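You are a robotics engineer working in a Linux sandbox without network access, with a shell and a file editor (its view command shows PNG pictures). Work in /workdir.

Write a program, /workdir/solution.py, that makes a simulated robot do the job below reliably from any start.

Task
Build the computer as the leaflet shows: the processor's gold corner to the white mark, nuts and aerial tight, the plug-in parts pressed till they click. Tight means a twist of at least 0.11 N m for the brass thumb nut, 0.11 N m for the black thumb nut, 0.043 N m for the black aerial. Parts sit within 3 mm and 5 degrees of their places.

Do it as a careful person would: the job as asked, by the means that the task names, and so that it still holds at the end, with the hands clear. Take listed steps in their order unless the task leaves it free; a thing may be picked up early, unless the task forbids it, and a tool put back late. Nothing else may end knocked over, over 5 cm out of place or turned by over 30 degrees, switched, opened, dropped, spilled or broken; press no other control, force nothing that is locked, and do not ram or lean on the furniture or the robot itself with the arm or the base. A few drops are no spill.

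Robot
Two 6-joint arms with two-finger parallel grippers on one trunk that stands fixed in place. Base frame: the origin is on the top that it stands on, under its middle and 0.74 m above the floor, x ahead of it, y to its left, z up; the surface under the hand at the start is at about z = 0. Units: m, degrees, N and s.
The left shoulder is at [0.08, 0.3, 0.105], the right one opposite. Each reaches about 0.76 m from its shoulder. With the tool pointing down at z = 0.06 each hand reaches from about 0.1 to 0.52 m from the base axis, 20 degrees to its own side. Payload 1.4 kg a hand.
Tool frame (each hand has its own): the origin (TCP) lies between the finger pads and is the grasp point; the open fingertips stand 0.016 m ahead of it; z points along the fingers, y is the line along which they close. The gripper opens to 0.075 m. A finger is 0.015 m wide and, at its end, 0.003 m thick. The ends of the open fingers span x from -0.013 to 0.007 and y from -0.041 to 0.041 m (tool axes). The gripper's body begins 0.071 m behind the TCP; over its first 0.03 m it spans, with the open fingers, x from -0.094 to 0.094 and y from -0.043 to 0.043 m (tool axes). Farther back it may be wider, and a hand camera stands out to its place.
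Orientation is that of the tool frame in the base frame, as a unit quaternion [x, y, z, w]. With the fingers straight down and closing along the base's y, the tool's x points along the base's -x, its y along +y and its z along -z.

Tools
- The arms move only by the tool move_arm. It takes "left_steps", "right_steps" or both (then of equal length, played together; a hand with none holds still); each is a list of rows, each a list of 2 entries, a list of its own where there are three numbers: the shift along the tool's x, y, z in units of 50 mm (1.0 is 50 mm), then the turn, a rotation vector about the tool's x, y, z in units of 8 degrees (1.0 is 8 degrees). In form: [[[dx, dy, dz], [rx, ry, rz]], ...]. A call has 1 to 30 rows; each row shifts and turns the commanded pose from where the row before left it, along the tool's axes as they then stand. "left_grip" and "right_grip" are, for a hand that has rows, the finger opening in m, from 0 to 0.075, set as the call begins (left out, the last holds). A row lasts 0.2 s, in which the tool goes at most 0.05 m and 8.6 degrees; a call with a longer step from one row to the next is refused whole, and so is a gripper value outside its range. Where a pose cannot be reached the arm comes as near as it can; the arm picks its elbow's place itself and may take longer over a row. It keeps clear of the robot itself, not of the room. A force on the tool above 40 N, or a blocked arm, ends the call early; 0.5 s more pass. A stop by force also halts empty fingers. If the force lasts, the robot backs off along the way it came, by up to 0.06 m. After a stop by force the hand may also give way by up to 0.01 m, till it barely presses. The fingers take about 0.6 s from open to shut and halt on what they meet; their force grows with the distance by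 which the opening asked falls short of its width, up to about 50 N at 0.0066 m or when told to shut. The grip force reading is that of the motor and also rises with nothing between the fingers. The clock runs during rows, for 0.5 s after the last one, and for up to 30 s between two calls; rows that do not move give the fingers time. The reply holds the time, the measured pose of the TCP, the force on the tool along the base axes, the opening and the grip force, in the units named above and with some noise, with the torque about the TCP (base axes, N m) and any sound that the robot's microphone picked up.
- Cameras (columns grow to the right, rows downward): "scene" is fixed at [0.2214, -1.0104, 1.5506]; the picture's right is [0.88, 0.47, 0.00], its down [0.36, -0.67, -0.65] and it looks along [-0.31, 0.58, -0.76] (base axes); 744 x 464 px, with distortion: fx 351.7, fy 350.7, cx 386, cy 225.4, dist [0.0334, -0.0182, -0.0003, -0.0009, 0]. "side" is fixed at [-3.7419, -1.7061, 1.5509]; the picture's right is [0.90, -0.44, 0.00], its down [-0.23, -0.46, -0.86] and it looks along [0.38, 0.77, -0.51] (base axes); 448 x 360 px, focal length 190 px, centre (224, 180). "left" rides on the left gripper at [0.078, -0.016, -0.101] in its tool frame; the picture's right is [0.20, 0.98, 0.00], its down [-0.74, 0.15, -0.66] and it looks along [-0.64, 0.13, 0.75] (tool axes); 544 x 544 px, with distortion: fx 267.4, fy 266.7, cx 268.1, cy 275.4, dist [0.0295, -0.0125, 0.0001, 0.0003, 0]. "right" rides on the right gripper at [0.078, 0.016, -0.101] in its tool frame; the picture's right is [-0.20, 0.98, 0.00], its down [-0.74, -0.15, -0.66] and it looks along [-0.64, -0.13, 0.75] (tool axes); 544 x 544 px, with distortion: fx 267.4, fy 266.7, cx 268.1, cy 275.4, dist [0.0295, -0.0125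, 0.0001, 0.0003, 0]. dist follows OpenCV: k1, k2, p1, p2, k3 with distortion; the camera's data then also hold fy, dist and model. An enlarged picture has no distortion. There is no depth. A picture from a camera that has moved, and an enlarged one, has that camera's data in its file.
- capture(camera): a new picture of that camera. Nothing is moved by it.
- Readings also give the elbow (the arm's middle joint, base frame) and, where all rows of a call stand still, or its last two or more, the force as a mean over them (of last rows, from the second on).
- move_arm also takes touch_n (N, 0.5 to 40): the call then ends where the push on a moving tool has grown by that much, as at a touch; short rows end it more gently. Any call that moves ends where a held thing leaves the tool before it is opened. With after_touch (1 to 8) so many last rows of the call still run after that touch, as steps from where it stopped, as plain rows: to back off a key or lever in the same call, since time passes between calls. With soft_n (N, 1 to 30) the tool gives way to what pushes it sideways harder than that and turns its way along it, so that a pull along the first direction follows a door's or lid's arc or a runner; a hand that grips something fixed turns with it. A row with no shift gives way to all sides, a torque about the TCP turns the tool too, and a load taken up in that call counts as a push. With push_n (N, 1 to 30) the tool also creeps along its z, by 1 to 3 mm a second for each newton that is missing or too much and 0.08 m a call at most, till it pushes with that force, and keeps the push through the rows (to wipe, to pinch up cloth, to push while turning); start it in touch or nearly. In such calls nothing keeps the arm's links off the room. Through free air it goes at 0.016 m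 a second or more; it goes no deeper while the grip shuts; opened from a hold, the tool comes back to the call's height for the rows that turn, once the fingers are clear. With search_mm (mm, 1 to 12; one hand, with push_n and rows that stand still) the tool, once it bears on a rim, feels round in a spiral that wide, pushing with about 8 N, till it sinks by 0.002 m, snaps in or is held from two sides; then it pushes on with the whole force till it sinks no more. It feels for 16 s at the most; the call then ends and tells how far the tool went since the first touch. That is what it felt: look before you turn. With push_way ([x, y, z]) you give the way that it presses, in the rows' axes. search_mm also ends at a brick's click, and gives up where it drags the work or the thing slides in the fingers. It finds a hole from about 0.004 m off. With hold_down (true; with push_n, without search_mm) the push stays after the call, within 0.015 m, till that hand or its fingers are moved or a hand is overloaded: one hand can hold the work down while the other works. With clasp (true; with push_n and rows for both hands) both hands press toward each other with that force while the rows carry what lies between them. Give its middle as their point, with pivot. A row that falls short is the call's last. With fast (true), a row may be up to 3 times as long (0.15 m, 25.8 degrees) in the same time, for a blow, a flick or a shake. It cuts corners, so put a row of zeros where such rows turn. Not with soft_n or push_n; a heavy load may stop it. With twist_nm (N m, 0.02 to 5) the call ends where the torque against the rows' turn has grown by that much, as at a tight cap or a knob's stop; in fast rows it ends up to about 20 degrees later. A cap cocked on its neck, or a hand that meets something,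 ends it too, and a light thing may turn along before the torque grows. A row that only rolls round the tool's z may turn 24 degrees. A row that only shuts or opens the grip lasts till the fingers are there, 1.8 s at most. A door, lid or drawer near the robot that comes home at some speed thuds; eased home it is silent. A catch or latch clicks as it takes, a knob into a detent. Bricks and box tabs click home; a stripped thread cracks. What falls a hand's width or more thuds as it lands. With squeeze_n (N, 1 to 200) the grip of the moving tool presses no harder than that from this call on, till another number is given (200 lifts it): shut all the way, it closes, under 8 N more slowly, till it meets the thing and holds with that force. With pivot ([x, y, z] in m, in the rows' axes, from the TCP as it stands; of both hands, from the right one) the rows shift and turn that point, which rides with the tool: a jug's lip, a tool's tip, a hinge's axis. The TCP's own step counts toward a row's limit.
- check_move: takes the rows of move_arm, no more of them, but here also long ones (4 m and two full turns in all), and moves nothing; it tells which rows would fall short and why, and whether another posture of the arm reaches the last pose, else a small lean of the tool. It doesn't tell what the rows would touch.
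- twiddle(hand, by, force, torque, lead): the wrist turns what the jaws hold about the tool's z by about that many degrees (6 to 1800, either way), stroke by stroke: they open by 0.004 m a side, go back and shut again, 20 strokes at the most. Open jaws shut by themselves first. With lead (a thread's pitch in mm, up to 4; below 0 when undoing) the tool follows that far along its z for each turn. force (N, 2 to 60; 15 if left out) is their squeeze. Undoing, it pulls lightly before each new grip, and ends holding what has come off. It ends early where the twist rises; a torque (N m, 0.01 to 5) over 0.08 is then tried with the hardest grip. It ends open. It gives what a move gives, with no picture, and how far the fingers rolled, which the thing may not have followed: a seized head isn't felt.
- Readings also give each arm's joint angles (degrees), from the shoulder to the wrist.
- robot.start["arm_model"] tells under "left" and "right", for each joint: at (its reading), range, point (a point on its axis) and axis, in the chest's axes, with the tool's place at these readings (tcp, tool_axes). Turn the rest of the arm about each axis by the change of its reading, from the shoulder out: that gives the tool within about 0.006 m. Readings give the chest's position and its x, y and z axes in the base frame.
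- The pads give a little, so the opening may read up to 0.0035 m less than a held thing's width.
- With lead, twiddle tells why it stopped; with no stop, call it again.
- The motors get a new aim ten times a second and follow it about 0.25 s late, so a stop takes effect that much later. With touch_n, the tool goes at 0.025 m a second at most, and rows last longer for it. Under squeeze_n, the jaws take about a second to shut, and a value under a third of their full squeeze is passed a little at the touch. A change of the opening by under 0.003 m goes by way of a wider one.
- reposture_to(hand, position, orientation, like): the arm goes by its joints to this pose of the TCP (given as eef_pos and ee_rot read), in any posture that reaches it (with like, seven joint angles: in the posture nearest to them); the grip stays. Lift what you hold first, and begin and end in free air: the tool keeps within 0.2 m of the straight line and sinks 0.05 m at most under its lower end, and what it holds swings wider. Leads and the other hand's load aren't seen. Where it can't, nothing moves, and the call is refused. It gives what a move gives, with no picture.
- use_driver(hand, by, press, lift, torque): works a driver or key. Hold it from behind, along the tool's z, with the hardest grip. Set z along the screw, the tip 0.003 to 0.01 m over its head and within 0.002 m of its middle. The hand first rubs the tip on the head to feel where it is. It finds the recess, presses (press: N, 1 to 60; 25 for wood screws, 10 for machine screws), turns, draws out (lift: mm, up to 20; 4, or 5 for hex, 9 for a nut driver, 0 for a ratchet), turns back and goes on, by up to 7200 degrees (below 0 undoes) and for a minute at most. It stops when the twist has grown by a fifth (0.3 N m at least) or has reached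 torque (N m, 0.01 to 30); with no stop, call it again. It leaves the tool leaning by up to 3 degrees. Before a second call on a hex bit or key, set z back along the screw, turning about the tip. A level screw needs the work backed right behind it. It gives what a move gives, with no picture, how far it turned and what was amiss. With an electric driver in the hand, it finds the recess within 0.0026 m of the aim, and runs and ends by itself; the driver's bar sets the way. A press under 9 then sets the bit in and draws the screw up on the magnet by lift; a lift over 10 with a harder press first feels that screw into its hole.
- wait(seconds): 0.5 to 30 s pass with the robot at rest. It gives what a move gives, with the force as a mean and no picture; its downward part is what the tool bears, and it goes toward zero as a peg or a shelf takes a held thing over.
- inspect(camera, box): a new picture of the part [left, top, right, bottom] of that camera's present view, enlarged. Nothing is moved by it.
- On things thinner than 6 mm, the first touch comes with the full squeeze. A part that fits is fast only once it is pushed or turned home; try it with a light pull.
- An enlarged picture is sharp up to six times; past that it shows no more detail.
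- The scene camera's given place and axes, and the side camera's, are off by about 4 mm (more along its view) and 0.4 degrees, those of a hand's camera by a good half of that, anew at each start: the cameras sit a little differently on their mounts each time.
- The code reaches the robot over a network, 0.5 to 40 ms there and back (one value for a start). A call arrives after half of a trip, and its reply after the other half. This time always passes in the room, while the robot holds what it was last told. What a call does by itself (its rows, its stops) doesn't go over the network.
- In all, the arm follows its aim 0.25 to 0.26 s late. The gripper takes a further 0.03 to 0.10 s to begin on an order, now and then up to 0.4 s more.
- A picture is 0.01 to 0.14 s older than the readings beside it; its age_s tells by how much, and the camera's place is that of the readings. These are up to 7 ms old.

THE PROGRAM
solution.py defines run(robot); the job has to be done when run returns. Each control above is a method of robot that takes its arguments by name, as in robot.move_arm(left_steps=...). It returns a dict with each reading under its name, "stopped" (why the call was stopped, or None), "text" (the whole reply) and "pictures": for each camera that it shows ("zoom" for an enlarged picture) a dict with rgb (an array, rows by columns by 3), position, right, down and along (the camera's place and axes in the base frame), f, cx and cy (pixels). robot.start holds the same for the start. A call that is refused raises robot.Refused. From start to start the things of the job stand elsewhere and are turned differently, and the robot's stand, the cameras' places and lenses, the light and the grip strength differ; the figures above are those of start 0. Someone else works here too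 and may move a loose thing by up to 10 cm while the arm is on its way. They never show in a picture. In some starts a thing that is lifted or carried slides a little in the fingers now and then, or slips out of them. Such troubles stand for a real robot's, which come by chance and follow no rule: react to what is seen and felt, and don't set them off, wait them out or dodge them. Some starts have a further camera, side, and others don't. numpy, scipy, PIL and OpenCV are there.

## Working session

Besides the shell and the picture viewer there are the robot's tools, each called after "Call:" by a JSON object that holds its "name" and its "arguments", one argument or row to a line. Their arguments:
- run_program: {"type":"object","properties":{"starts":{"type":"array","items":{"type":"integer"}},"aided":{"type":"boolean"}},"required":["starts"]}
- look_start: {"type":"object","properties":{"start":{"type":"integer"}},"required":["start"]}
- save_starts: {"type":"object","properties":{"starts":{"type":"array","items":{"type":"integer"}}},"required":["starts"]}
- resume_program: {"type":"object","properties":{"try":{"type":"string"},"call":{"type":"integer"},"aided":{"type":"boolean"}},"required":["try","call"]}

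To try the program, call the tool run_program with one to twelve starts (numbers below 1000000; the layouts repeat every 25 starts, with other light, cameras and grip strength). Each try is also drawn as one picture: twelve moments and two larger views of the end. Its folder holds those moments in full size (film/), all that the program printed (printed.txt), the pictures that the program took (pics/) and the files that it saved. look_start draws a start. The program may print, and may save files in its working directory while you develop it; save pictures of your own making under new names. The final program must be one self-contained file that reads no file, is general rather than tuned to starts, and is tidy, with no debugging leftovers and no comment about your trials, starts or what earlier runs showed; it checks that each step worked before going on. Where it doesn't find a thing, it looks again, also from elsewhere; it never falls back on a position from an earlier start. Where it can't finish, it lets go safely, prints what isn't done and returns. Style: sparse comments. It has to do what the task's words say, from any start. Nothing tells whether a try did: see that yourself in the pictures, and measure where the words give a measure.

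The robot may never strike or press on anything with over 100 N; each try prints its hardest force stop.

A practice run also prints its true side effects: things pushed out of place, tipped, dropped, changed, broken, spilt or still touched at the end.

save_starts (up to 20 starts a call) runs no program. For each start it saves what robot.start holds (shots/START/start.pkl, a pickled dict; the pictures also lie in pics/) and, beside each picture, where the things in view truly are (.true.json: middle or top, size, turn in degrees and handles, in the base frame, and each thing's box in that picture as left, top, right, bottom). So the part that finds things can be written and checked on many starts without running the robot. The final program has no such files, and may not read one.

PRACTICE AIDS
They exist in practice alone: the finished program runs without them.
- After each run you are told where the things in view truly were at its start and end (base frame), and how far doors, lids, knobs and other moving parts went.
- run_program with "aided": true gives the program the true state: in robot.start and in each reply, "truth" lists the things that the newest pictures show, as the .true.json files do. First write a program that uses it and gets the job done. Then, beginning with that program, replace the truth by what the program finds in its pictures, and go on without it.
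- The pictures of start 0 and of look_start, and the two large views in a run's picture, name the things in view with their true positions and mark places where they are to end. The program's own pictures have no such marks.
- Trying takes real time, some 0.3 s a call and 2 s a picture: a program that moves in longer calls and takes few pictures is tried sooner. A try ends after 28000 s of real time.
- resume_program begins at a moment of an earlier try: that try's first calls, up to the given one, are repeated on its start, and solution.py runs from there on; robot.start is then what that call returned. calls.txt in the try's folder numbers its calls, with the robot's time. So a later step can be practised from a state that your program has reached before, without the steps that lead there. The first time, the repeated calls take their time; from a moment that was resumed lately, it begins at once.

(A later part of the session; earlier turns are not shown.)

```bash
cd /workdir && cat src/e_chain.py src/f_arm.py
```

```text
# ---------------------------------------------------------------- kinematics

MOVING_JOINTS = [0, 1, 3, 4, 5, 6]
STIFFNESS = np.array([80.0, 80.0, 80.0, 10.0, 10.0, 10.0])


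class Chain:
    """One arm's joints, as the robot describes them."""

    def __init__(self, model, chest):
        self.home = np.array(model["at"])[MOVING_JOINTS] * DEG
        self.limits = np.array(model["range"])[MOVING_JOINTS] * DEG
        self.points = np.array(model["point"])[MOVING_JOINTS] + chest
        self.axes = unit(np.array(model["axis"])[MOVING_JOINTS])
        self.tool = pose(np.array(model["tcp"]) + chest, Rotation.from_matrix(np.array(model["tool_axes"]).T).as_matrix())

    def links(self, joints):
        """The tool's pose, and each joint's axis and point."""
        moved, axes, points = np.eye(4), [], []
        for axis, point, angle in zip(self.axes, self.points, joints - self.home):
            axes.append(moved[:3, :3] @ axis)
            points.append(apply(moved, point))
            turn = rot(axis * angle)
            moved = moved @ pose(point - turn @ point, turn)
        return moved @ self.tool, np.array(axes), np.array(points)

    def forward(self, joints):
        return self.links(joints)[0]

    def jacobian(self, joints):
        tool, axes, points = self.links(joints)
        return np.vstack([np.cross(axes, tool[:3, 3] - points).T, axes.T])

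    def inverse(self, target, seed=None):
        joints = self.home.copy() if seed is None else seed.copy()
        for _ in range(30):
            tool, axes, points = self.links(joints)
            error = np.r_[target[:3, 3] - tool[:3, 3], cv2.Rodrigues(target[:3, :3] @ tool[:3, :3].T)[0].ravel()]
            if np.abs(error).max() < 2e-5:
                return wrap(joints, 2 * np.pi)
            jacobian = np.vstack([np.cross(axes, tool[:3, 3] - points).T, axes.T])
            step = jacobian.T @ np.linalg.solve(jacobian @ jacobian.T + 1e-6 * np.eye(6), error)
            joints = joints + step * min(1, 0.3 / np.abs(step).max())
        return None

    def margin(self, joints):
        """Degrees to the nearest joint limit or to a stretched elbow."""
        return min((joints - self.limits[:, 0]).min(), (self.limits[:, 1] - joints).min(), (joints[2] - 26 * DEG) / 2) / DEG


class Calibration:
    """Learns from sights of still things how the true tool pose differs from the motors' readings."""

    DOUBT = np.r_[np.array([0.5, 0.5, 0.5, 1.8, 1.8, 1.8, 0.3, 0.3, 0.1, 0.2, 0.2]) * DEG, np.full(3, 1.5 * MM)]
    SAG = np.r_[np.array([0, 0.4, 0.3, -0.6, 0, 0, 0, -1.0, 0, 0, 0]) * DEG, np.zeros(3)]
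    PLAY = np.linalg.inv(spread(0.5, 0.5, 0.5, 0.17, 0.17, 0.17))

    def __init__(self, chain):
        self.chain = chain
        self.errors = self.SAG.copy()
        self.origin = np.eye(4)
        self.base = self.base_for(self.errors)
        self.marks = {}
        self.sights = []

    def base_for(self, errors):
        tilt = rot(errors[6:9])
        at_home = self.chain.forward(self.chain.home + errors[:6])[:3, 3]
        return self.origin @ pose(self.chain.tool[:3, 3] - tilt @ at_home + errors[11:], tilt)

    def flange(self):
        return pose(rotation=rot([*self.errors[9:11], 0]))

    def tool(self, joints):
        return self.base @ self.chain.forward(joints + self.errors[:6]) @ self.flange()

    def joints(self, tool, seed=None):
        found = self.chain.inverse(inv(self.base) @ tool @ inv(self.flange()), seed)
        return None if found is None else found - self.errors[:6]

    def add(self, name, place, prior, joints, seen, info):
        """Takes in that the thing near place was seen at this pose in the tool frame."""
        self.marks.setdefault(name, [place, place, prior])
        self.sights.append((name, joints, seen, np.linalg.inv(info + spread(20, 20, 20, 5, 5, 5))))
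        for _ in range(2):
            self.improve()

    def agree(self, name, place):
        """Takes over the other arm's idea of where a thing stands."""
        self.origin = place @ inv(self.marks[name][0]) @ self.origin
        self.marks[name][:2] = place, place
        self.base = self.base_for(self.errors)

    def improve(self):
        count, names = len(self.errors), list(self.marks)
        normal, pull = np.zeros((count + 6 * len(names),) * 2), np.zeros(count + 6 * len(names))
        normal[:count, :count] = np.diag(self.DOUBT ** -2)
        pull[:count] = (self.SAG - self.errors) / self.DOUBT ** 2
        spans = {name: slice(count + 6 * k, count + 6 * k + 6) for k, name in enumerate(names)}
        for name, (place, anchor, prior) in self.marks.items():
            normal[spans[name], spans[name]] = prior
            pull[spans[name]] = prior @ twist_between(place, anchor)
        at_home = self.chain.jacobian(self.chain.home)[:3]
        for name, joints, seen, doubt in self.sights:
            place, tool = self.marks[name][0], self.tool(joints)
            measured = place @ inv(seen)
            miss = np.r_[measured[:3, 3] - tool[:3, 3], rotvec(measured[:3, :3] @ tool[:3, :3].T)]
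            carried = np.block([[place[:3, :3], np.cross(place[:3, :3].T, tool[:3, 3] - place[:3, 3]).T],
                                [np.zeros((3, 3)), place[:3, :3]]])
            slope = np.zeros((6, len(pull)))
            slope[:, :6] = self.chain.jacobian(joints)
            slope[:3, :6] -= at_home
            slope[:, 6:9] = np.vstack([np.cross(np.eye(3), tool[:3, 3] - self.chain.tool[:3, 3]).T, np.eye(3)])
            slope[3:, 9:11] = tool[:3, :2]
            slope[:3, 11:count] = np.eye(3)
            slope[:, spans[name]] = -carried
            weight = np.linalg.inv(carried @ doubt @ carried.T + self.PLAY)
            weight /= 1 + miss @ weight @ miss / 100
            normal += slope.T @ weight @ slope
            pull += slope.T @ weight @ miss
        step = np.linalg.solve(normal, pull)
        self.errors = self.errors + step[:count]
        self.base = self.base_for(self.errors)
        for name, mark in self.marks.items():
            mark[0] = nudged(mark[0], step[spans[name]])


# ---------------------------------------------------------------- arms

SLACK = np.array([0.6, 0.6, 0.08]) * DEG
FRICTION = 0.28 * DEG


class Trouble(Exception):
    """A step did not go as it should."""


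class Arm:
    def __init__(self, robot, side, things):
        self.robot, self.side, self.things = robot, side, things
        self.outward = 1 if side == "left" else -1
        self.chain = Chain(robot.start["arm_model"][side], np.array(robot.start["chest position"]))
        self.calibration = Calibration(self.chain)
        self.shift = np.eye(4)
        self.trim = np.zeros(6)
        self.heard = ""
        self.parked = False
        self.absorb(robot.start)
        self.command = self.joints.copy()
        picture = robot.start["pictures"][side]
        axes = Rotation.from_matrix(np.array([picture["right"], picture["down"], picture["along"]]).T)
        self.mount = inv(self.chain.forward(self.joints)) @ pose(picture["position"], axes.as_matrix())
        self.lens = View(picture, np.eye(4))

    def absorb(self, reply):
        reading = pose(reply[f"{self.side}_eef_pos"], Rotation.from_quat(reply[f"{self.side}_ee_rot"]).as_matrix())
        rounded = np.array(reply[f"{self.side}_joint angles"])[MOVING_JOINTS] * DEG
        exact = self.chain.inverse(reading, rounded)
        self.joints = rounded if exact is None else exact
        self.opening = reply[f"{self.side}_opening"]
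        self.force = np.array(reply[f"{self.side}_contact_force"])
        self.torque = np.array(reply[f"{self.side}_ft_torque"])
        self.heard += reply.get("text", "")
        self.refresh()

    def refresh(self):
        self.place = self.shift @ self.calibration.tool(self.joints)

    def load(self):
        return [thing for thing in self.things if thing.base is self]

    def surroundings(self, *without):
        return [thing for thing in self.things if thing.place is not None and thing.base is not self and thing not in without]

    def solve(self, tool, seed=None):
        joints = self.calibration.joints(inv(self.shift) @ tool, seed)
        return joints if joints is not None and self.chain.margin(joints) > 0 else None

    def eased(self, tool):
        """Joint angles for a pose, with the tool leaning outward as far as that takes."""
        axis = unit(np.cross(tool[:3, 3] - self.chain.points[0], UP))
        for lean in range(0, 75, 3):
            joints = self.solve(pose(tool[:3, 3], rot(axis * lean * DEG) @ tool[:3, :3]))
            if joints is not None and self.chain.margin(joints) > 1.5:
                return joints
        return None

    def between(self, stations, pace, swing=7):
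        """Joint angles through the stations, at most pace millimetres and swing degrees a row."""
        path = []
        for a, b in zip(stations, stations[1:]):
            speed = max(np.linalg.norm(self.chain.jacobian(joints)[:3] @ (b - a)) for joints in (a, (a + b) / 2, b))
            turn = max(np.linalg.norm(self.chain.jacobian(joints)[3:] @ (b - a)) for joints in (a, b))
            count = int(max(speed / MM / pace, turn / DEG / swing, np.abs(b - a).max() / DEG / (1.3 * swing))) + 1
            path += [a + (b - a) * (k + 1) / count for k in range(count)]
        return path

    def rows(self, path):
        poses = [self.chain.forward(joints) for joints in [self.command, *path]]
        steps = [twist_between(a, b) for a, b in zip(poses, poses[1:])]
        return {f"{self.side}_steps": [[(step[:3] / 0.05).round(6).tolist(), (step[3:] / DEG / 8).round(6).tolist()] for step in steps]}

    def allows(self, stations):
        """Whether the arm stays clear of the robot itself on its way through the stations."""
        path = self.between([self.command, *stations], 40, 20)
        path = path[::-1 - len(path) // 30][::-1]
        return "would meet" not in self.robot.check_move(**self.rows(path))["text"]

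    def send(self, stations, pace=30, rest=2, grip=None, **options):
        """Commands the joints through the stations."""
        path = self.between([self.command, *stations], pace, 21 if options.get("fast") else 7)
        path += [[self.command, *stations][-1]] * rest
        if grip is not None:
            options[f"{self.side}_grip"] = float(np.clip(grip * MM, 0, 0.075))
        while path:
            reply = self.robot.move_arm(**self.rows(path[:30]), **options)
            self.command, path = path[:30][-1], path[30:]
            self.absorb(reply)
            if reply["stopped"] or "out of reach" in reply["text"]:
                self.regain()
                path[:1] = self.between([self.command, *path[:1]], pace)
            for part in self.load():
                if self.opening < 3 * MM:
                    part.base = part.local = None
                    raise Trouble(f"the {part.name} slipped out of the fingers")
            if reply["stopped"] and (self.load() or "left the tool" not in reply["stopped"]):
                raise Trouble(f"the {self.side} arm was stopped")

    def regain(self):
        """Makes the commanded pose known again after a stop."""
        self.command, reading = self.joints, self.chain.forward(self.joints)
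        with contextlib.suppress(self.robot.Refused):
            self.absorb(self.robot.reposture_to(hand=self.side, position=reading[:3, 3].tolist(),
                                                orientation=Rotation.from_matrix(reading[:3, :3]).as_quat().tolist(),
                                                like=np.insert(self.joints / DEG, 2, 0).tolist()))

    def go(self, *tools, **options):
        """Moves in straight lines through the poses."""
        stations, last = [], self.shift @ self.calibration.tool(self.command - self.trim)
        for tool in tools:
            step = twist_between(last, tool)
            count = int(max(np.linalg.norm(step[:3]) / (10 * MM), np.linalg.norm(step[3:]) / (6.8 * DEG))) + 1
            for k in range(count):
                stations.append(self.solve(nudged(last, step * (k + 1) / count), (stations or [self.command])[-1]))
                if stations[-1] is None:
                    raise Trouble(f"the {self.side} arm cannot reach that far")
            last = tool
        self.send([joints + self.trim for joints in stations], **options)

    def grip(self, opening, **options):
        self.send([], rest=5, grip=opening, **options)

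    def climb(self, joints, height, straight=False):
        """Joint angles on the way up to a height, which unless straight bends away from the arm's own foot."""
        tool, stations = self.shift @ self.calibration.tool(joints), [joints]
        start, outward = tool[2, 3] / MM, (tool[:2, 3] - self.chain.points[0, :2]) / MM
        if start < height:
            for level in np.linspace(start, height, int((height - start) / 20) + 2)[1:]:
                aside = 0 if straight else np.clip(2 * (level - max(start, 60)), 0, max(190 - np.linalg.norm(outward), 0))
                stations.append(self.eased(at(*unit(outward) * aside, level - start) @ tool))
        return [station for station in stations if station is not None]

    def travel(self, tool, grip=None):
        """Goes up, over whatever is in the way, and down to the pose."""
        self.shift = np.eye(4)
        self.refresh()
        goal = self.solve(tool)
        goal = self.eased(tool) if goal is None else goal
        if goal is None:
            raise Trouble(f"the {self.side} arm cannot reach that far")
        points = np.vstack([hand_points(0.075)[::3], *(apply(part.local, part.shape.points) for part in self.load())])
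        for height in (90, 120, 150, 180, 220, 260):
            up, down = self.climb(self.joints, height), self.climb(goal, height)
            swept = np.vstack([apply(self.calibration.tool(joints), points) for joints in self.between([up[-1], down[-1]], 20)])
            if (swept[:, 2].min() > 60 * MM and clearance(swept, self.surroundings()) > 22
                    and self.allows([*up, down[-1]])):
                break
        self.trim = self.sag(goal) - self.drag(goal)
        self.parked = False
        legs = [(up[1:], 0, None), (down[::-1], 3, grip)] if grip and up[1:] else [(up[1:] + down[::-1], 3, grip)]
        for stations, rest, opening in legs:
            self.send([joints + self.trim for joints in stations], rest=rest, grip=opening)

    def strain(self, joints, force, point):
        """The offsets of the joints' commands that exert an upward force at a point in the tool's axes."""
        lever = self.chain.forward(joints)[:3, :3] @ point
        return self.chain.jacobian(joints).T @ np.r_[UP, np.cross(lever, UP)] * force / STIFFNESS

    def drag(self, joints):
        """The offsets of the joints' commands that overcome their friction on the way up."""
        return FRICTION * np.tanh(2 * np.linalg.solve(self.chain.jacobian(joints), np.r_[UP, 0, 0, 0]))

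    def sag(self, joints):
        return sum((self.strain(joints, part.weight, part.local[:3, 3]) for part in self.load()), np.zeros(6))

    def steer(self, tool, point, free=True):
        """Trims the command so that a point in the tool's axes comes to rest where it would with the tool at this pose."""
        miss = apply(tool, point) - apply(self.place, point)
        turn = rotvec(tool[:3, :3] @ self.place[:3, :3].T)
        turn = (turn - turn.clip(-SLACK, SLACK)) * [free, free, 1]
        wanted = np.r_[miss.clip(-4 * MM, 4 * MM) * [1, 1, 0.8 * free] - np.cross(turn, self.place[:3, :3] @ point), turn]
        self.trim = (self.trim + 0.7 * np.linalg.solve(self.chain.jacobian(self.joints), wanted)).clip(-5 * DEG, 5 * DEG)
        return miss / MM

    def settle(self, tool, point, heights, free=True):
        """Comes down to a pose in small steps, which keeps the joints' friction on one side; returns the last miss."""
        for height in heights:
            self.go(raised(tool, height), pace=6, rest=1)
            miss = self.steer(raised(tool, height), point, free)
            note("  settle", height, -miss, -rotvec(tool[:3, :3] @ self.place[:3, :3].T) / DEG, self.force)
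            if not free and miss[2] < -2:
                break
        return miss

    def arrive(self, tool, point, tolerance):
        """Comes to rest at a pose, as nearly as it can; returns the miss."""
        miss = self.settle(tool, point, [0])
        for _ in range(7):
            if np.abs(miss).max() < tolerance:
                break
            if miss[2] > tolerance:
                self.go(raised(tool, 7), pace=6, rest=0)
            miss = self.settle(tool, point, [0])
        return np.abs(miss).max()

    def above(self, tool, point):
        return (apply(self.place, point) - apply(tool, point))[2] / MM

    def press(self, tool, point, force):
        """Pushes straight down at a point in the tool's axes; returns how far that stays above its place."""
        joints = self.solve(raised(tool, self.above(tool, point)), self.joints)
        self.send([joints + self.trim + self.strain(joints, -force, point)], pace=4, rest=1)
        note("  press", force, (apply(self.place, point) - apply(tool, point)) / MM, -rotvec(tool[:3, :3] @ self.place[:3, :3].T) / DEG, self.force)
        return self.above(tool, point)

    def look(self, points=None, box=None):
        """A view from the hand's camera, enlarged round the points if any are given."""
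        camera = self.place @ self.mount
        if points is not None:
            size = len(self.lens.rgb)
            pixels = self.lens.pixels(apply(inv(camera), points)).clip(0, size)
            half = np.clip(np.ptp(pixels, axis=0).max() / 2 + 25, 60, size / 2)
            middle = np.clip((pixels.min(0) + pixels.max(0)) / 2, half, size - half)
            box = np.r_[middle - half, middle + half].round().tolist() if half < 0.4 * size else None
        if box is None:
            view = View(self.robot.capture(camera=self.side)["pictures"][self.side], camera)
        else:
            view = View(self.robot.inspect(camera=self.side, box=box)["pictures"]["zoom"], camera)
        view.mask_hand(self.mount, self.opening)
        view.arm, view.joints = self, self.joints
        return view

    def learn(self, view, thing, fit):
        """Improves the calibration by a sight of a thing that stands level and still."""
        level = at(*fit.place[:2, 3] / MM, thing.height, yaw_of(fit.place))
        self.calibration.add(thing.name, level, spread(30, 30, 1, 0.1, 0.1, 10), view.joints,
                             self.mount @ inv(view.camera) @ fit.place, fit.info)
        self.refresh()

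    def calibrate_mount(self):
        self.grip(60)
        view = View(self.robot.inspect(camera=self.side, box=[170, 190, 370, 390])["pictures"]["zoom"], np.eye(4))
        fit = fit_edges([view], finger_shape(self.opening), inv(self.mount), spread(2, 2, 2, 0.25, 0.25, 0.25), 7)
        if fit.share > 0.4:
            self.mount = inv(fit.place)

    def viewpoint(self, point, distance, yaw, lean):
        """The tool's pose that puts a point in the part of the picture which the fingers leave free."""
        tool = hand_pose(0, 0, 0, yaw, lean)
        for _ in range(3):
            tool[:3, 3] = point - tool[:3, :3] @ apply(self.mount, unit(np.array([0, -0.5, 1])) * distance * MM)
            joints = self.eased(tool)
            tool = tool if joints is None else self.shift @ self.calibration.tool(joints)
        return tool

    def radius(self, point):
        return np.linalg.norm((point - self.chain.points[0])[:2]) / MM

    def bearing(self, point):
        return np.arctan2(*(point - self.chain.points[0])[1::-1]) / DEG

    def polar(self, radius, bearing, height, lean=0, twist=0):
        return pose(self.chain.points[0] * [1, 1, 0], rot(UP * bearing * DEG)) @ hand_pose(radius, 0, height, twist, lean)

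    def park(self):
        if not self.parked:
            self.travel(self.polar(200, 40 * self.outward, 200, 12))
        self.parked = True
```

```bash
cd /workdir && cat src/g_scene.py src/g_scene2.py
```

```text
# ---------------------------------------------------------------- finding things

TABLE = np.array([[0.03, -0.62], [0.58, 0.62]])
LEAFLET = 0.52
SCAN = ((260, 25, 200), (160, 45, 145), (160, -15, 145), (160, -70, 145), (260, -5, 200), (260, -45, 200))
LEVEL = spread(20, 20, 1.5, 0.3, 0.3, 10)


class Scene:
    """What stands where."""

    def __init__(self, robot):
        self.frame = Thing("frame", frame_shape(), 8)
        self.stand = Thing("parts stand", stand_shape())
        self.board = Thing("main board", board_shape(), 23.6, 2.5)
        self.processor = Thing("processor", processor_shape(), 16)
        self.sink = Thing("heat sink", sink_shape(), weight=1.0)
        self.fan = Thing("fan", fan_shape())
        self.supply = Thing("power supply", supply_shape(), weight=3.5)
        self.brass = [Thing("brass nut", nut_shape(GOLD)) for _ in range(2)]
        self.black = [Thing("black nut", nut_shape(BLACK)) for _ in range(2)]
        self.memory = [Thing("memory stick", memory_shape(), base=self.stand, local=at(0, y, 8)) for y in (66, 30)]
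        self.disks = [Thing("disk", disk_shape(), weight=1.0, base=self.stand, local=at(x, -38, 8)) for x in (24, 66)]
        self.card = Thing("network card", card_shape(), base=self.stand, local=at(-16, -38, 8) @ pose(rotation=rot([0, -3 * DEG, 0])))
        self.stick = Thing("boot stick", stick_shape(), base=self.stand, local=at(-64, -12, 8))
        self.aerial = Thing("aerial", aerial_shape(), base=self.stand, local=at(-64, -62, 8))
        self.fixture = Thing("robot", fixture_shape(), local=np.eye(4))
        self.things = [self.frame, self.stand, self.board, self.processor, self.sink, self.fan, self.supply, *self.brass,
                       *self.black, *self.memory, *self.disks, self.card, self.stick, self.aerial, self.fixture]
        self.homes = {thing: thing.local for thing in self.things if thing.base is self.stand}
        self.supports = {self.board: rest_shape(), self.processor: block_shape()}
        self.left, self.right = (Arm(robot, side, self.things) for side in ("left", "right"))

    def around(self, thing):
        return [other for other in self.things if other is not thing and other.place is not None
                and np.linalg.norm(other.place[:3, 3] - thing.place[:3, 3]) < 0.25]

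    def fit(self, views, thing, prior, reach, anchor=None):
        return fit_edges(views, thing.shape, thing.place, prior, reach, self.around(thing), anchor)

    def detail(self, view, thing):
        return view.detail(thing.shape, thing.place, [other for other in self.around(thing) if other.base is not thing])

    def search(self, views, thing, area=TABLE, prior=LEVEL, count=12):
        """The best fit of a thing that stands anywhere in the area, if there is a good one."""
        before, best = (thing.base, thing.local), None
        taken = [other for other in self.things if other is not thing and other.base is None and other.place is not None
                 and other.shape.paint]
        places, grain = candidates(views, thing.shape, thing.height * MM, area, count, taken)
        for place in places:
            thing.put(place)
            for view in sorted(views, key=lambda view: -self.detail(view, thing))[:2]:
                thing.put(place)
                fit = self.fit([view], thing, prior, 4 * grain)
                thing.put(fit.place)
                fit.view = view
                if (fit.merit > (best.merit if best else 0.38) and self.detail(view, thing) > 0.35
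                        and colour_share(view, thing.shape, fit.place) > 0.45):
                    best = fit
        thing.base, thing.local = before
        return best

    def find_frame(self, arm, view):
        """Finds the frame in a view whose tilt is not yet known."""
        camera = view.camera
        for tilt in sorted(np.mgrid[-6:7:3, -6:7:3].reshape(2, -1).T, key=np.linalg.norm):
            view.camera = pose(camera[:3, 3], rot(np.r_[tilt, 0] * DEG) @ camera[:3, :3])
            fit = self.search([view], self.frame, prior=spread(30, 30, 15, 3, 3, 10), count=3)
            if fit and fit.share > 0.75:
                arm.learn(view, self.frame, fit)
                return True
        return False

    def calibrate(self, arm):
        """Looks round the table, and at the frame from several sides; returns the views of the table."""
        arm.travel(arm.polar(260, 0, 200))
        arm.calibrate_mount()
        views = self.scan(arm)
        if not self.find_frame(arm, views[-1]):
            arm.travel(arm.polar(220, -40 * arm.outward, 210))
            if not self.find_frame(arm, arm.look()):
                raise Trouble("the frame is not to be seen")
        for x, y, twist, lean in ((-40, -40, 0, 25), (-40, -30, 70, 0), (-40, -30, -70, 0), (-60, 10, 20, 5)):
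            self.frame.put(arm.calibration.marks[self.frame.name][0])
            point = apply(self.frame.place, np.array([x, y + 30 * arm.outward, 0]) * MM)
            arm.travel(arm.viewpoint(point, 240, arm.bearing(point) + twist, lean))
            view = arm.look()
            fit = self.fit([view], self.frame, spread(10, 10, 5, 2, 2, 3), 15)
            if fit.share > 0.7:
                arm.learn(view, self.frame, fit)
        arm.park()
        return views

    def scan(self, arm, turn=0):
        views = []
        for radius, bearing, height in SCAN:
            arm.travel(arm.polar(radius, (bearing + turn) * arm.outward, height), grip=75)
            views.append(arm.look())
        return views

    def survey(self):
        views = self.calibrate(self.left) + self.calibrate(self.right)
        self.left.calibration.agree(self.frame.name, self.frame.place)
        for thing in (self.board, self.stand, self.supply, self.sink, self.fan, self.processor, *self.brass, *self.black):
            for view in views:
                view.camera = view.arm.calibration.tool(view.joints) @ view.arm.mount
            large = thing in (self.board, self.stand)
            fit = self.search(views, thing, prior=spread(20, 20, 5, 1, 1, 10) if large else LEVEL)
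            if fit:
                thing.put(fit.place)
                if large:
                    fit.view.arm.learn(fit.view, thing, fit)
                    thing.put(fit.view.arm.calibration.marks[thing.name][0])
            note("found", thing.name, fit and fit.merit, fit and tp(thing.place))
        for nuts in (self.brass, self.black):
            nuts.sort(key=lambda nut: 0 if nut.place is None else -self.right.radius(nut.place[:3, 3]))

    def refine(self, views, thing, place):
        """Fits a thing to each view by itself, as no camera's pose is exact, and merges the fits."""
        lever = thing.shape.radius / MM * DEG
        thing.put(place)
        for reach in (2.5 + 4 * lever, 2.5, 2):
            prior = about(pose(thing.shape.centre), np.eye(4), spread(*[reach] * 3, *[reach / lever] * 3))
            fits = [self.fit([view], thing, prior, reach) for view in views]
            weights = [np.linalg.inv(np.linalg.inv(fit.info + prior) + np.linalg.inv(prior) / 8) for fit in fits]
            pull = sum(weight @ twist_between(thing.place, fit.place) for weight, fit in zip(weights, fits))
            thing.put(nudged(thing.place, np.linalg.solve(sum(weights), pull)))
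        fits = [self.fit([view], thing, spread(1, 1, 1, 0.4, 0.4, 0.4), 2) for view in views]
        count = sum(fit.count for fit in fits)
        coloured = np.mean([colour_share(view, thing.shape, fit.place) for view, fit in zip(views, fits)]) > 0.4
        return Fit(thing.place, count=count, merit=coloured * sum(fit.merit * fit.count for fit in fits) / (count + 10))

    def identify(self, views, thing, places):
        """The fits of a thing at the places and of their look-alikes, the best first."""
        fits = []
        for place, turn in itertools.product(places, thing.shape.lookalikes()):
            if not any(thing.shape.coincides(place @ turn, fit.place) for fit in fits):
                fits.append(self.refine(views, thing, place @ turn))
        return sorted(fits, key=lambda fit: (0.25 - fit.merit) * fit.count)

    def circle(self, arm, point, distance, points=None):
        """Views of a point from several sides, enlarged round the points if any are given."""
        aim, views = arm.polar(np.clip(arm.radius(point), 150, 430), arm.bearing(point), point[2] / MM)[:3, 3], []
        for twist, lean in ((70, 5), (0, 25), (0, 0), (-70, 5)):
            with contextlib.suppress(Trouble):
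                arm.travel(arm.viewpoint(aim, distance, arm.bearing(aim) + twist, lean), grip=75)
                views.append(arm.look(points))
        if not views:
            raise Trouble(f"the {arm.side} arm cannot look there")
        return views

    def examine(self, arm, thing, places):
        """Looks closely at the places, which lie together; tells whether the thing is there, and takes in how it lies."""
        shape, before = thing.shape, (thing.place, thing.base)
        views = self.circle(arm, apply(places[0], shape.centre), 215 + shape.radius / MM, apply(places[0], shape.points))
        fit = self.identify(views, thing, places)[0]
        note("examine", thing.name, fit.merit, fit.count, tp(fit.place))
        if fit.merit < 0.45:
            thing.put(*before)
        elif before[1] and shape.coincides(before[0], fit.place):
            thing.put(*before)
        else:
            thing.put(shape.rested(fit.place))
        return fit.merit >= 0.45

    def find(self, arm, thing):
        """Looks for a part that is not where it was: first nearby, then all over the arm's side of the table."""
        last = (arm if thing.place is None else thing).place[:3, 3] * [1, 1, 0]
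        grid = [arm.polar(radius, bearing, 0)[:3, 3] for radius, step in ((170, 45), (330, 25)) for bearing in range(-2 * step, 3 * step, step)]
        for point in [last] + sorted(grid, key=lambda point: np.linalg.norm(point - last)):
            thing.put(None)
            views = self.circle(arm, point, 270)
            fits = self.identify(views, thing, Hunt(views, thing.shape, arm.surroundings(self.fixture)).poses(point, 6))
            for _ in range(2):
                note("find", thing.name, *([fits[0].merit, fits[0].count, tp(fits[0].place)] if fits else []))
                thing.put(None)
                near = [fit for fit in fits if np.linalg.norm(apply(fit.place - fits[0].place, thing.shape.centre)) < thing.shape.radius]
                if near and near[0].merit > 0.4 and self.examine(arm, thing, [fit.place for fit in near[:4]]):
                    return
                fits = [fit for fit in fits if fit not in near]
        raise Trouble(f"the {thing.name} is not to be seen")

    def find_stand(self, arm, stand):
        for turn in (0, 12, -12):
            fit = self.search(self.scan(arm, turn), stand)
            if fit:
                stand.put(fit.place)
                return
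        raise Trouble(f"the {stand.name} is not to be seen")


# ---------------------------------------------------------------- choosing grips

X, Y, Z = rot(UP * 90 * DEG), np.eye(3), rot([90 * DEG, 0, 0])
STEEP = -0.55
SLANTS = [quarter + angle for quarter in range(0, 360, 90) for angle in (0, 15, 30, 42, 48, 60, 75)]


@dataclasses.dataclass
class Grip:
    tool: np.ndarray  # in the part's frame
    width: float
    opening: float
    spare: bool = False  # only good for moving the part about


@dataclasses.dataclass
class Spot:
    """Where a part is taken or left."""

    place: np.ndarray
    base: Thing = None
    cost: float = 0.0
    period: int = 360  # it may be turned by multiples of this
    final: bool = False


@dataclasses.dataclass
class Handling:
    """How a part is gripped and fitted, in millimetres and degrees."""

    width: float
    point: tuple  # between the fingertips, in the part's frame
    yaws: tuple
    leans: tuple
    rise: float  # how far above its seat it first meets the mouth
    room: float = 10.0  # how much wider the fingers open
    lift: float = 20.0  # frees it from where it stood
    tolerance: float = 1.8
    clicks: bool = False
    turns: float = 0.0  # of its thread
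    squeeze: float = 200.0  # N with which it is tightened
    twist: float = 0.0  # N m to which it is tightened
    pinches: tuple = ()  # width, axis and point of each way to take it when it lies badly
    stowed: tuple = ()  # the shifts along its x and turns about its y with which it fits into the stand

    @property
    def opening(self):
        return min(self.width + self.room, 75)

    @property
    def inside(self):
        return max(self.rise - 3.5, 0.7)

    def grips(self):
        return [Grip(hand_pose(*self.point, yaw, lean), self.width, self.opening) for lean in self.leans for yaw in self.yaws]

    def spare_grips(self, shape):
        """Grips from all sides, none so deep that the fingertips stand out beyond the part."""
        grips = []
        for (width, axis, point), yaw, slant in itertools.product(self.pinches, (0, 180), SLANTS):
            tool = at(*point) @ pose(rotation=axis) @ hand_pose(0, 0, 0, yaw, slant)
            tips, way = apply(tool, FINGERTIP), np.abs(tool[:3, 2])
            beyond = np.where(tool[:3, 2] > 0, tips - shape.corners.max(0), shape.corners.min(0) - tips).max(0) + 0.3 * MM
            back = max(*(beyond[way > -STEEP] / way[way > -STEEP]), 0)
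            grip = Grip(tool @ pose(-UP * back), width, min(width + 12, 75), True)
            if shape.distance(apply(grip.tool, hand_points(grip.opening * MM))) > 1.5 * MM:
                grips.append(grip)
        return grips


def cheapest_way(costs, starts):
    """The spot and grip of each pick and release on the way from one of the first spots to the last."""
    onward = stop = np.r_[np.full(len(costs) - 1, np.inf), 0]
    for _ in range(5):
        held = costs + onward[:, None]
        lying = costs + held.min(0)
        onward = np.minimum(stop, lying.min(1))
    steps, spot = [], onward[:starts].argmin()
    while onward[spot] < stop[spot]:
        grip = lying[spot].argmin()
        steps += [(spot, grip), (spot := starts + held[starts:, grip].argmin(), grip)]
    return steps


def stances(shape):
    """The ways in which a shape stands on the table, and what their wobble costs."""
    found = []
    for turn, yaw in itertools.product(QUARTER_TURNS, (0, 30, 60)):
        place = shape.grounded(pose(rotation=turn) @ pose(-shape.centre))
        corners = apply(place, shape.corners)
        wobble = corners[:, 2].max() / np.ptp(corners[corners[:, 2] < 1.5 * MM, :2], axis=0).min()
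        if not any(shape.coincides(at(yaw=yaw) @ place, other.place) for other in found):
            found.append(Spot(at(yaw=yaw) @ place, cost=wobble / 2 if wobble < 12 else 70))
    return found


class Planner(Scene):
    """Finds the easiest way to get a part into the grip in which it is fitted."""

    def awkwardness(self, arm, part, grip, place, lift):
        """How little room the joints and the hand have with the part at a place, and at some height above it."""
        tool, points = place @ grip.tool, hand_points(grip.opening * MM)
        if tool[2, 2] > STEEP or abs(tool[2, 1]) > 0.6:
            return np.inf
        hand = apply(tool, points)
        if (hand[:, 2] + points[:, 2] / 20).min() < min(part.shape.lowest(place), 0):
            return np.inf
        low = arm.solve(tool)
        high = None if low is None else arm.solve(raised(tool, lift), low)
        if high is None:
            return np.inf
        hand = np.vstack([hand, hand + UP * lift * MM])
        room, own_room = clearance(hand, arm.surroundings(part, self.fixture)), clearance(hand, [self.fixture])
        cramped = (30 - own_room) / 8 + max(170 - arm.radius(apply(tool, -0.15 * UP)), 0) / 40
        leaning = 4 * (1 + tool[2, 2]) + 8 * abs(tool[2, 1]) + 10 * ((hand[:, 0] - 0.7 * hand[:, 2]).max() > LEAFLET)
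        return 6 / (0.1 + min(map(arm.chain.margin, (low, high)))) + 6 / (0.3 + max(room, 0)) - 15 * min(room, 0) + cramped + leaning

    def rests(self, arm, part, handling):
        """Where a part may be put down on its way: on the freest spots of the table, or in the stand."""
        def crowding(centre):
            rings = [np.c_[ring(part.shape.radius + gap * MM, 60), np.full(60, gap / 3 * MM)] for gap in (0, 20, 50, 90)]
            return sum(1 / (1 + max(clearance(centre[:3, 3] + points, arm.surroundings(part)), 0)) / 3 ** k for k, points in enumerate(rings))

        grid = [arm.polar(radius, bearing, 0) for radius in (220, 250, 190, 160) for bearing in sorted(range(-70, 71, 10), key=abs)]
        centres = []
        for centre in sorted((at(*tool[:2, 3] / MM, 0, yaw_of(tool)) for tool in grid), key=crowding):
            if len(centres) < 3 and all(np.linalg.norm((centre - other)[:2, 3]) > 50 * MM for other in centres):
                centres.append(centre)
        poses = stances(part.shape)
        rests = [Spot(centre @ stance.place, None, stance.cost + cost, part.shape.period)
                 for centre in centres for cost in [3 + 50 * crowding(centre)] for stance in poses]
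        for shift, angle in handling.stowed:
            turn = at(shift) @ pose(rotation=rot([0, angle * DEG, 0]))
            rests.append(Spot(self.stand.place @ self.homes[part] @ turn @ pose(-part.shape.foot(turn)), self.stand, 6, part.shape.period))
        return rests

    def peril(self, arm, tool):
        """The cost of how near the arm comes to the robot's own body on its way to a pose."""
        for spare, cost in ((10, 0), (4, 3), (0, 8)):
            nearer = at(*unit(arm.chain.points[0, :2] - tool[:2, 3]) * spare) @ tool
            low, high = arm.solve(nearer), arm.eased(raised(nearer, 45))
            if low is not None and high is not None and arm.allows([*arm.climb(arm.joints, 180), *arm.climb(high, 180)[::-1], low]):
                return cost
        return np.inf

    def appraise(self, arm, part, grip, spot, lift):
        """Yields ever more exact costs of a grip at a spot, each with the best of the places there that look the same."""
        twins = [spot.place @ at(yaw=yaw) for yaw in range(0, 360, spot.period)]
        costs = [spot.cost + self.awkwardness(arm, part, grip, twin, lift) for twin in twins]
        place = twins[np.argmin(costs)]
        yield min(costs), place
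        yield min(costs) + (0 if spot.final else self.peril(arm, place @ grip.tool)), place

    def plan(self, arm, part, handling, goal):
        """The grip, start and end of the first move on the easiest way to the goal; only promising moves are appraised."""
        shape = part.shape
        grips = handling.grips() + handling.spare_grips(shape)
        starts = [Spot(part.place @ at(yaw=yaw)) for yaw in range(0, 360, shape.period)]
        spots = [*starts, *self.rests(arm, part, handling), Spot(goal, period=shape.period, final=True)]
        ways = np.array([start.place[:3, :3] @ grip.tool[:3, 2] for grip in grips for start in starts]) @ part.place[:3, :3]
        steep = np.array([(ways @ spot.place[2, :3]).reshape(len(grips), -1).min(1) < STEEP for spot in spots])
        spare = np.array([grip.spare for grip in grips])
        costs = np.where(steep, np.add.outer([spot.cost for spot in spots], 2.5 * spare), np.inf)
        costs[-1, spare] = np.inf
        stages, appraisals, places = np.zeros(costs.shape, int), {}, {}
        while steps := cheapest_way(costs, len(starts)):
            step = min(steps, key=lambda step: stages[step])
            spot, grip = spots[step[0]], grips[step[1]]
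            if stages[step] == 2:
                note("choose", part.name, np.array([costs[s] for s in steps]).round(1), tp(grip.tool @ pose(PINCH) @ inv(pose(rotation=DOWN))), (arm.solve(places[step] @ grip.tool) / DEG).round(), *([tp(places[steps[1]])] if len(steps) > 2 else []), int((stages > 0).sum()), int((stages > 1).sum()))
                return grip, places[step], dataclasses.replace(spots[steps[1][0]], place=places[steps[1]])
            lift = handling.rise + 9 if spot.final else handling.lift + 6
            costs[step], places[step] = next(appraisals.setdefault(step, self.appraise(arm, part, grip, spot, lift)))
            stages[step] += 1
        raise Trouble(f"there is no way to grip the {part.name}")
```

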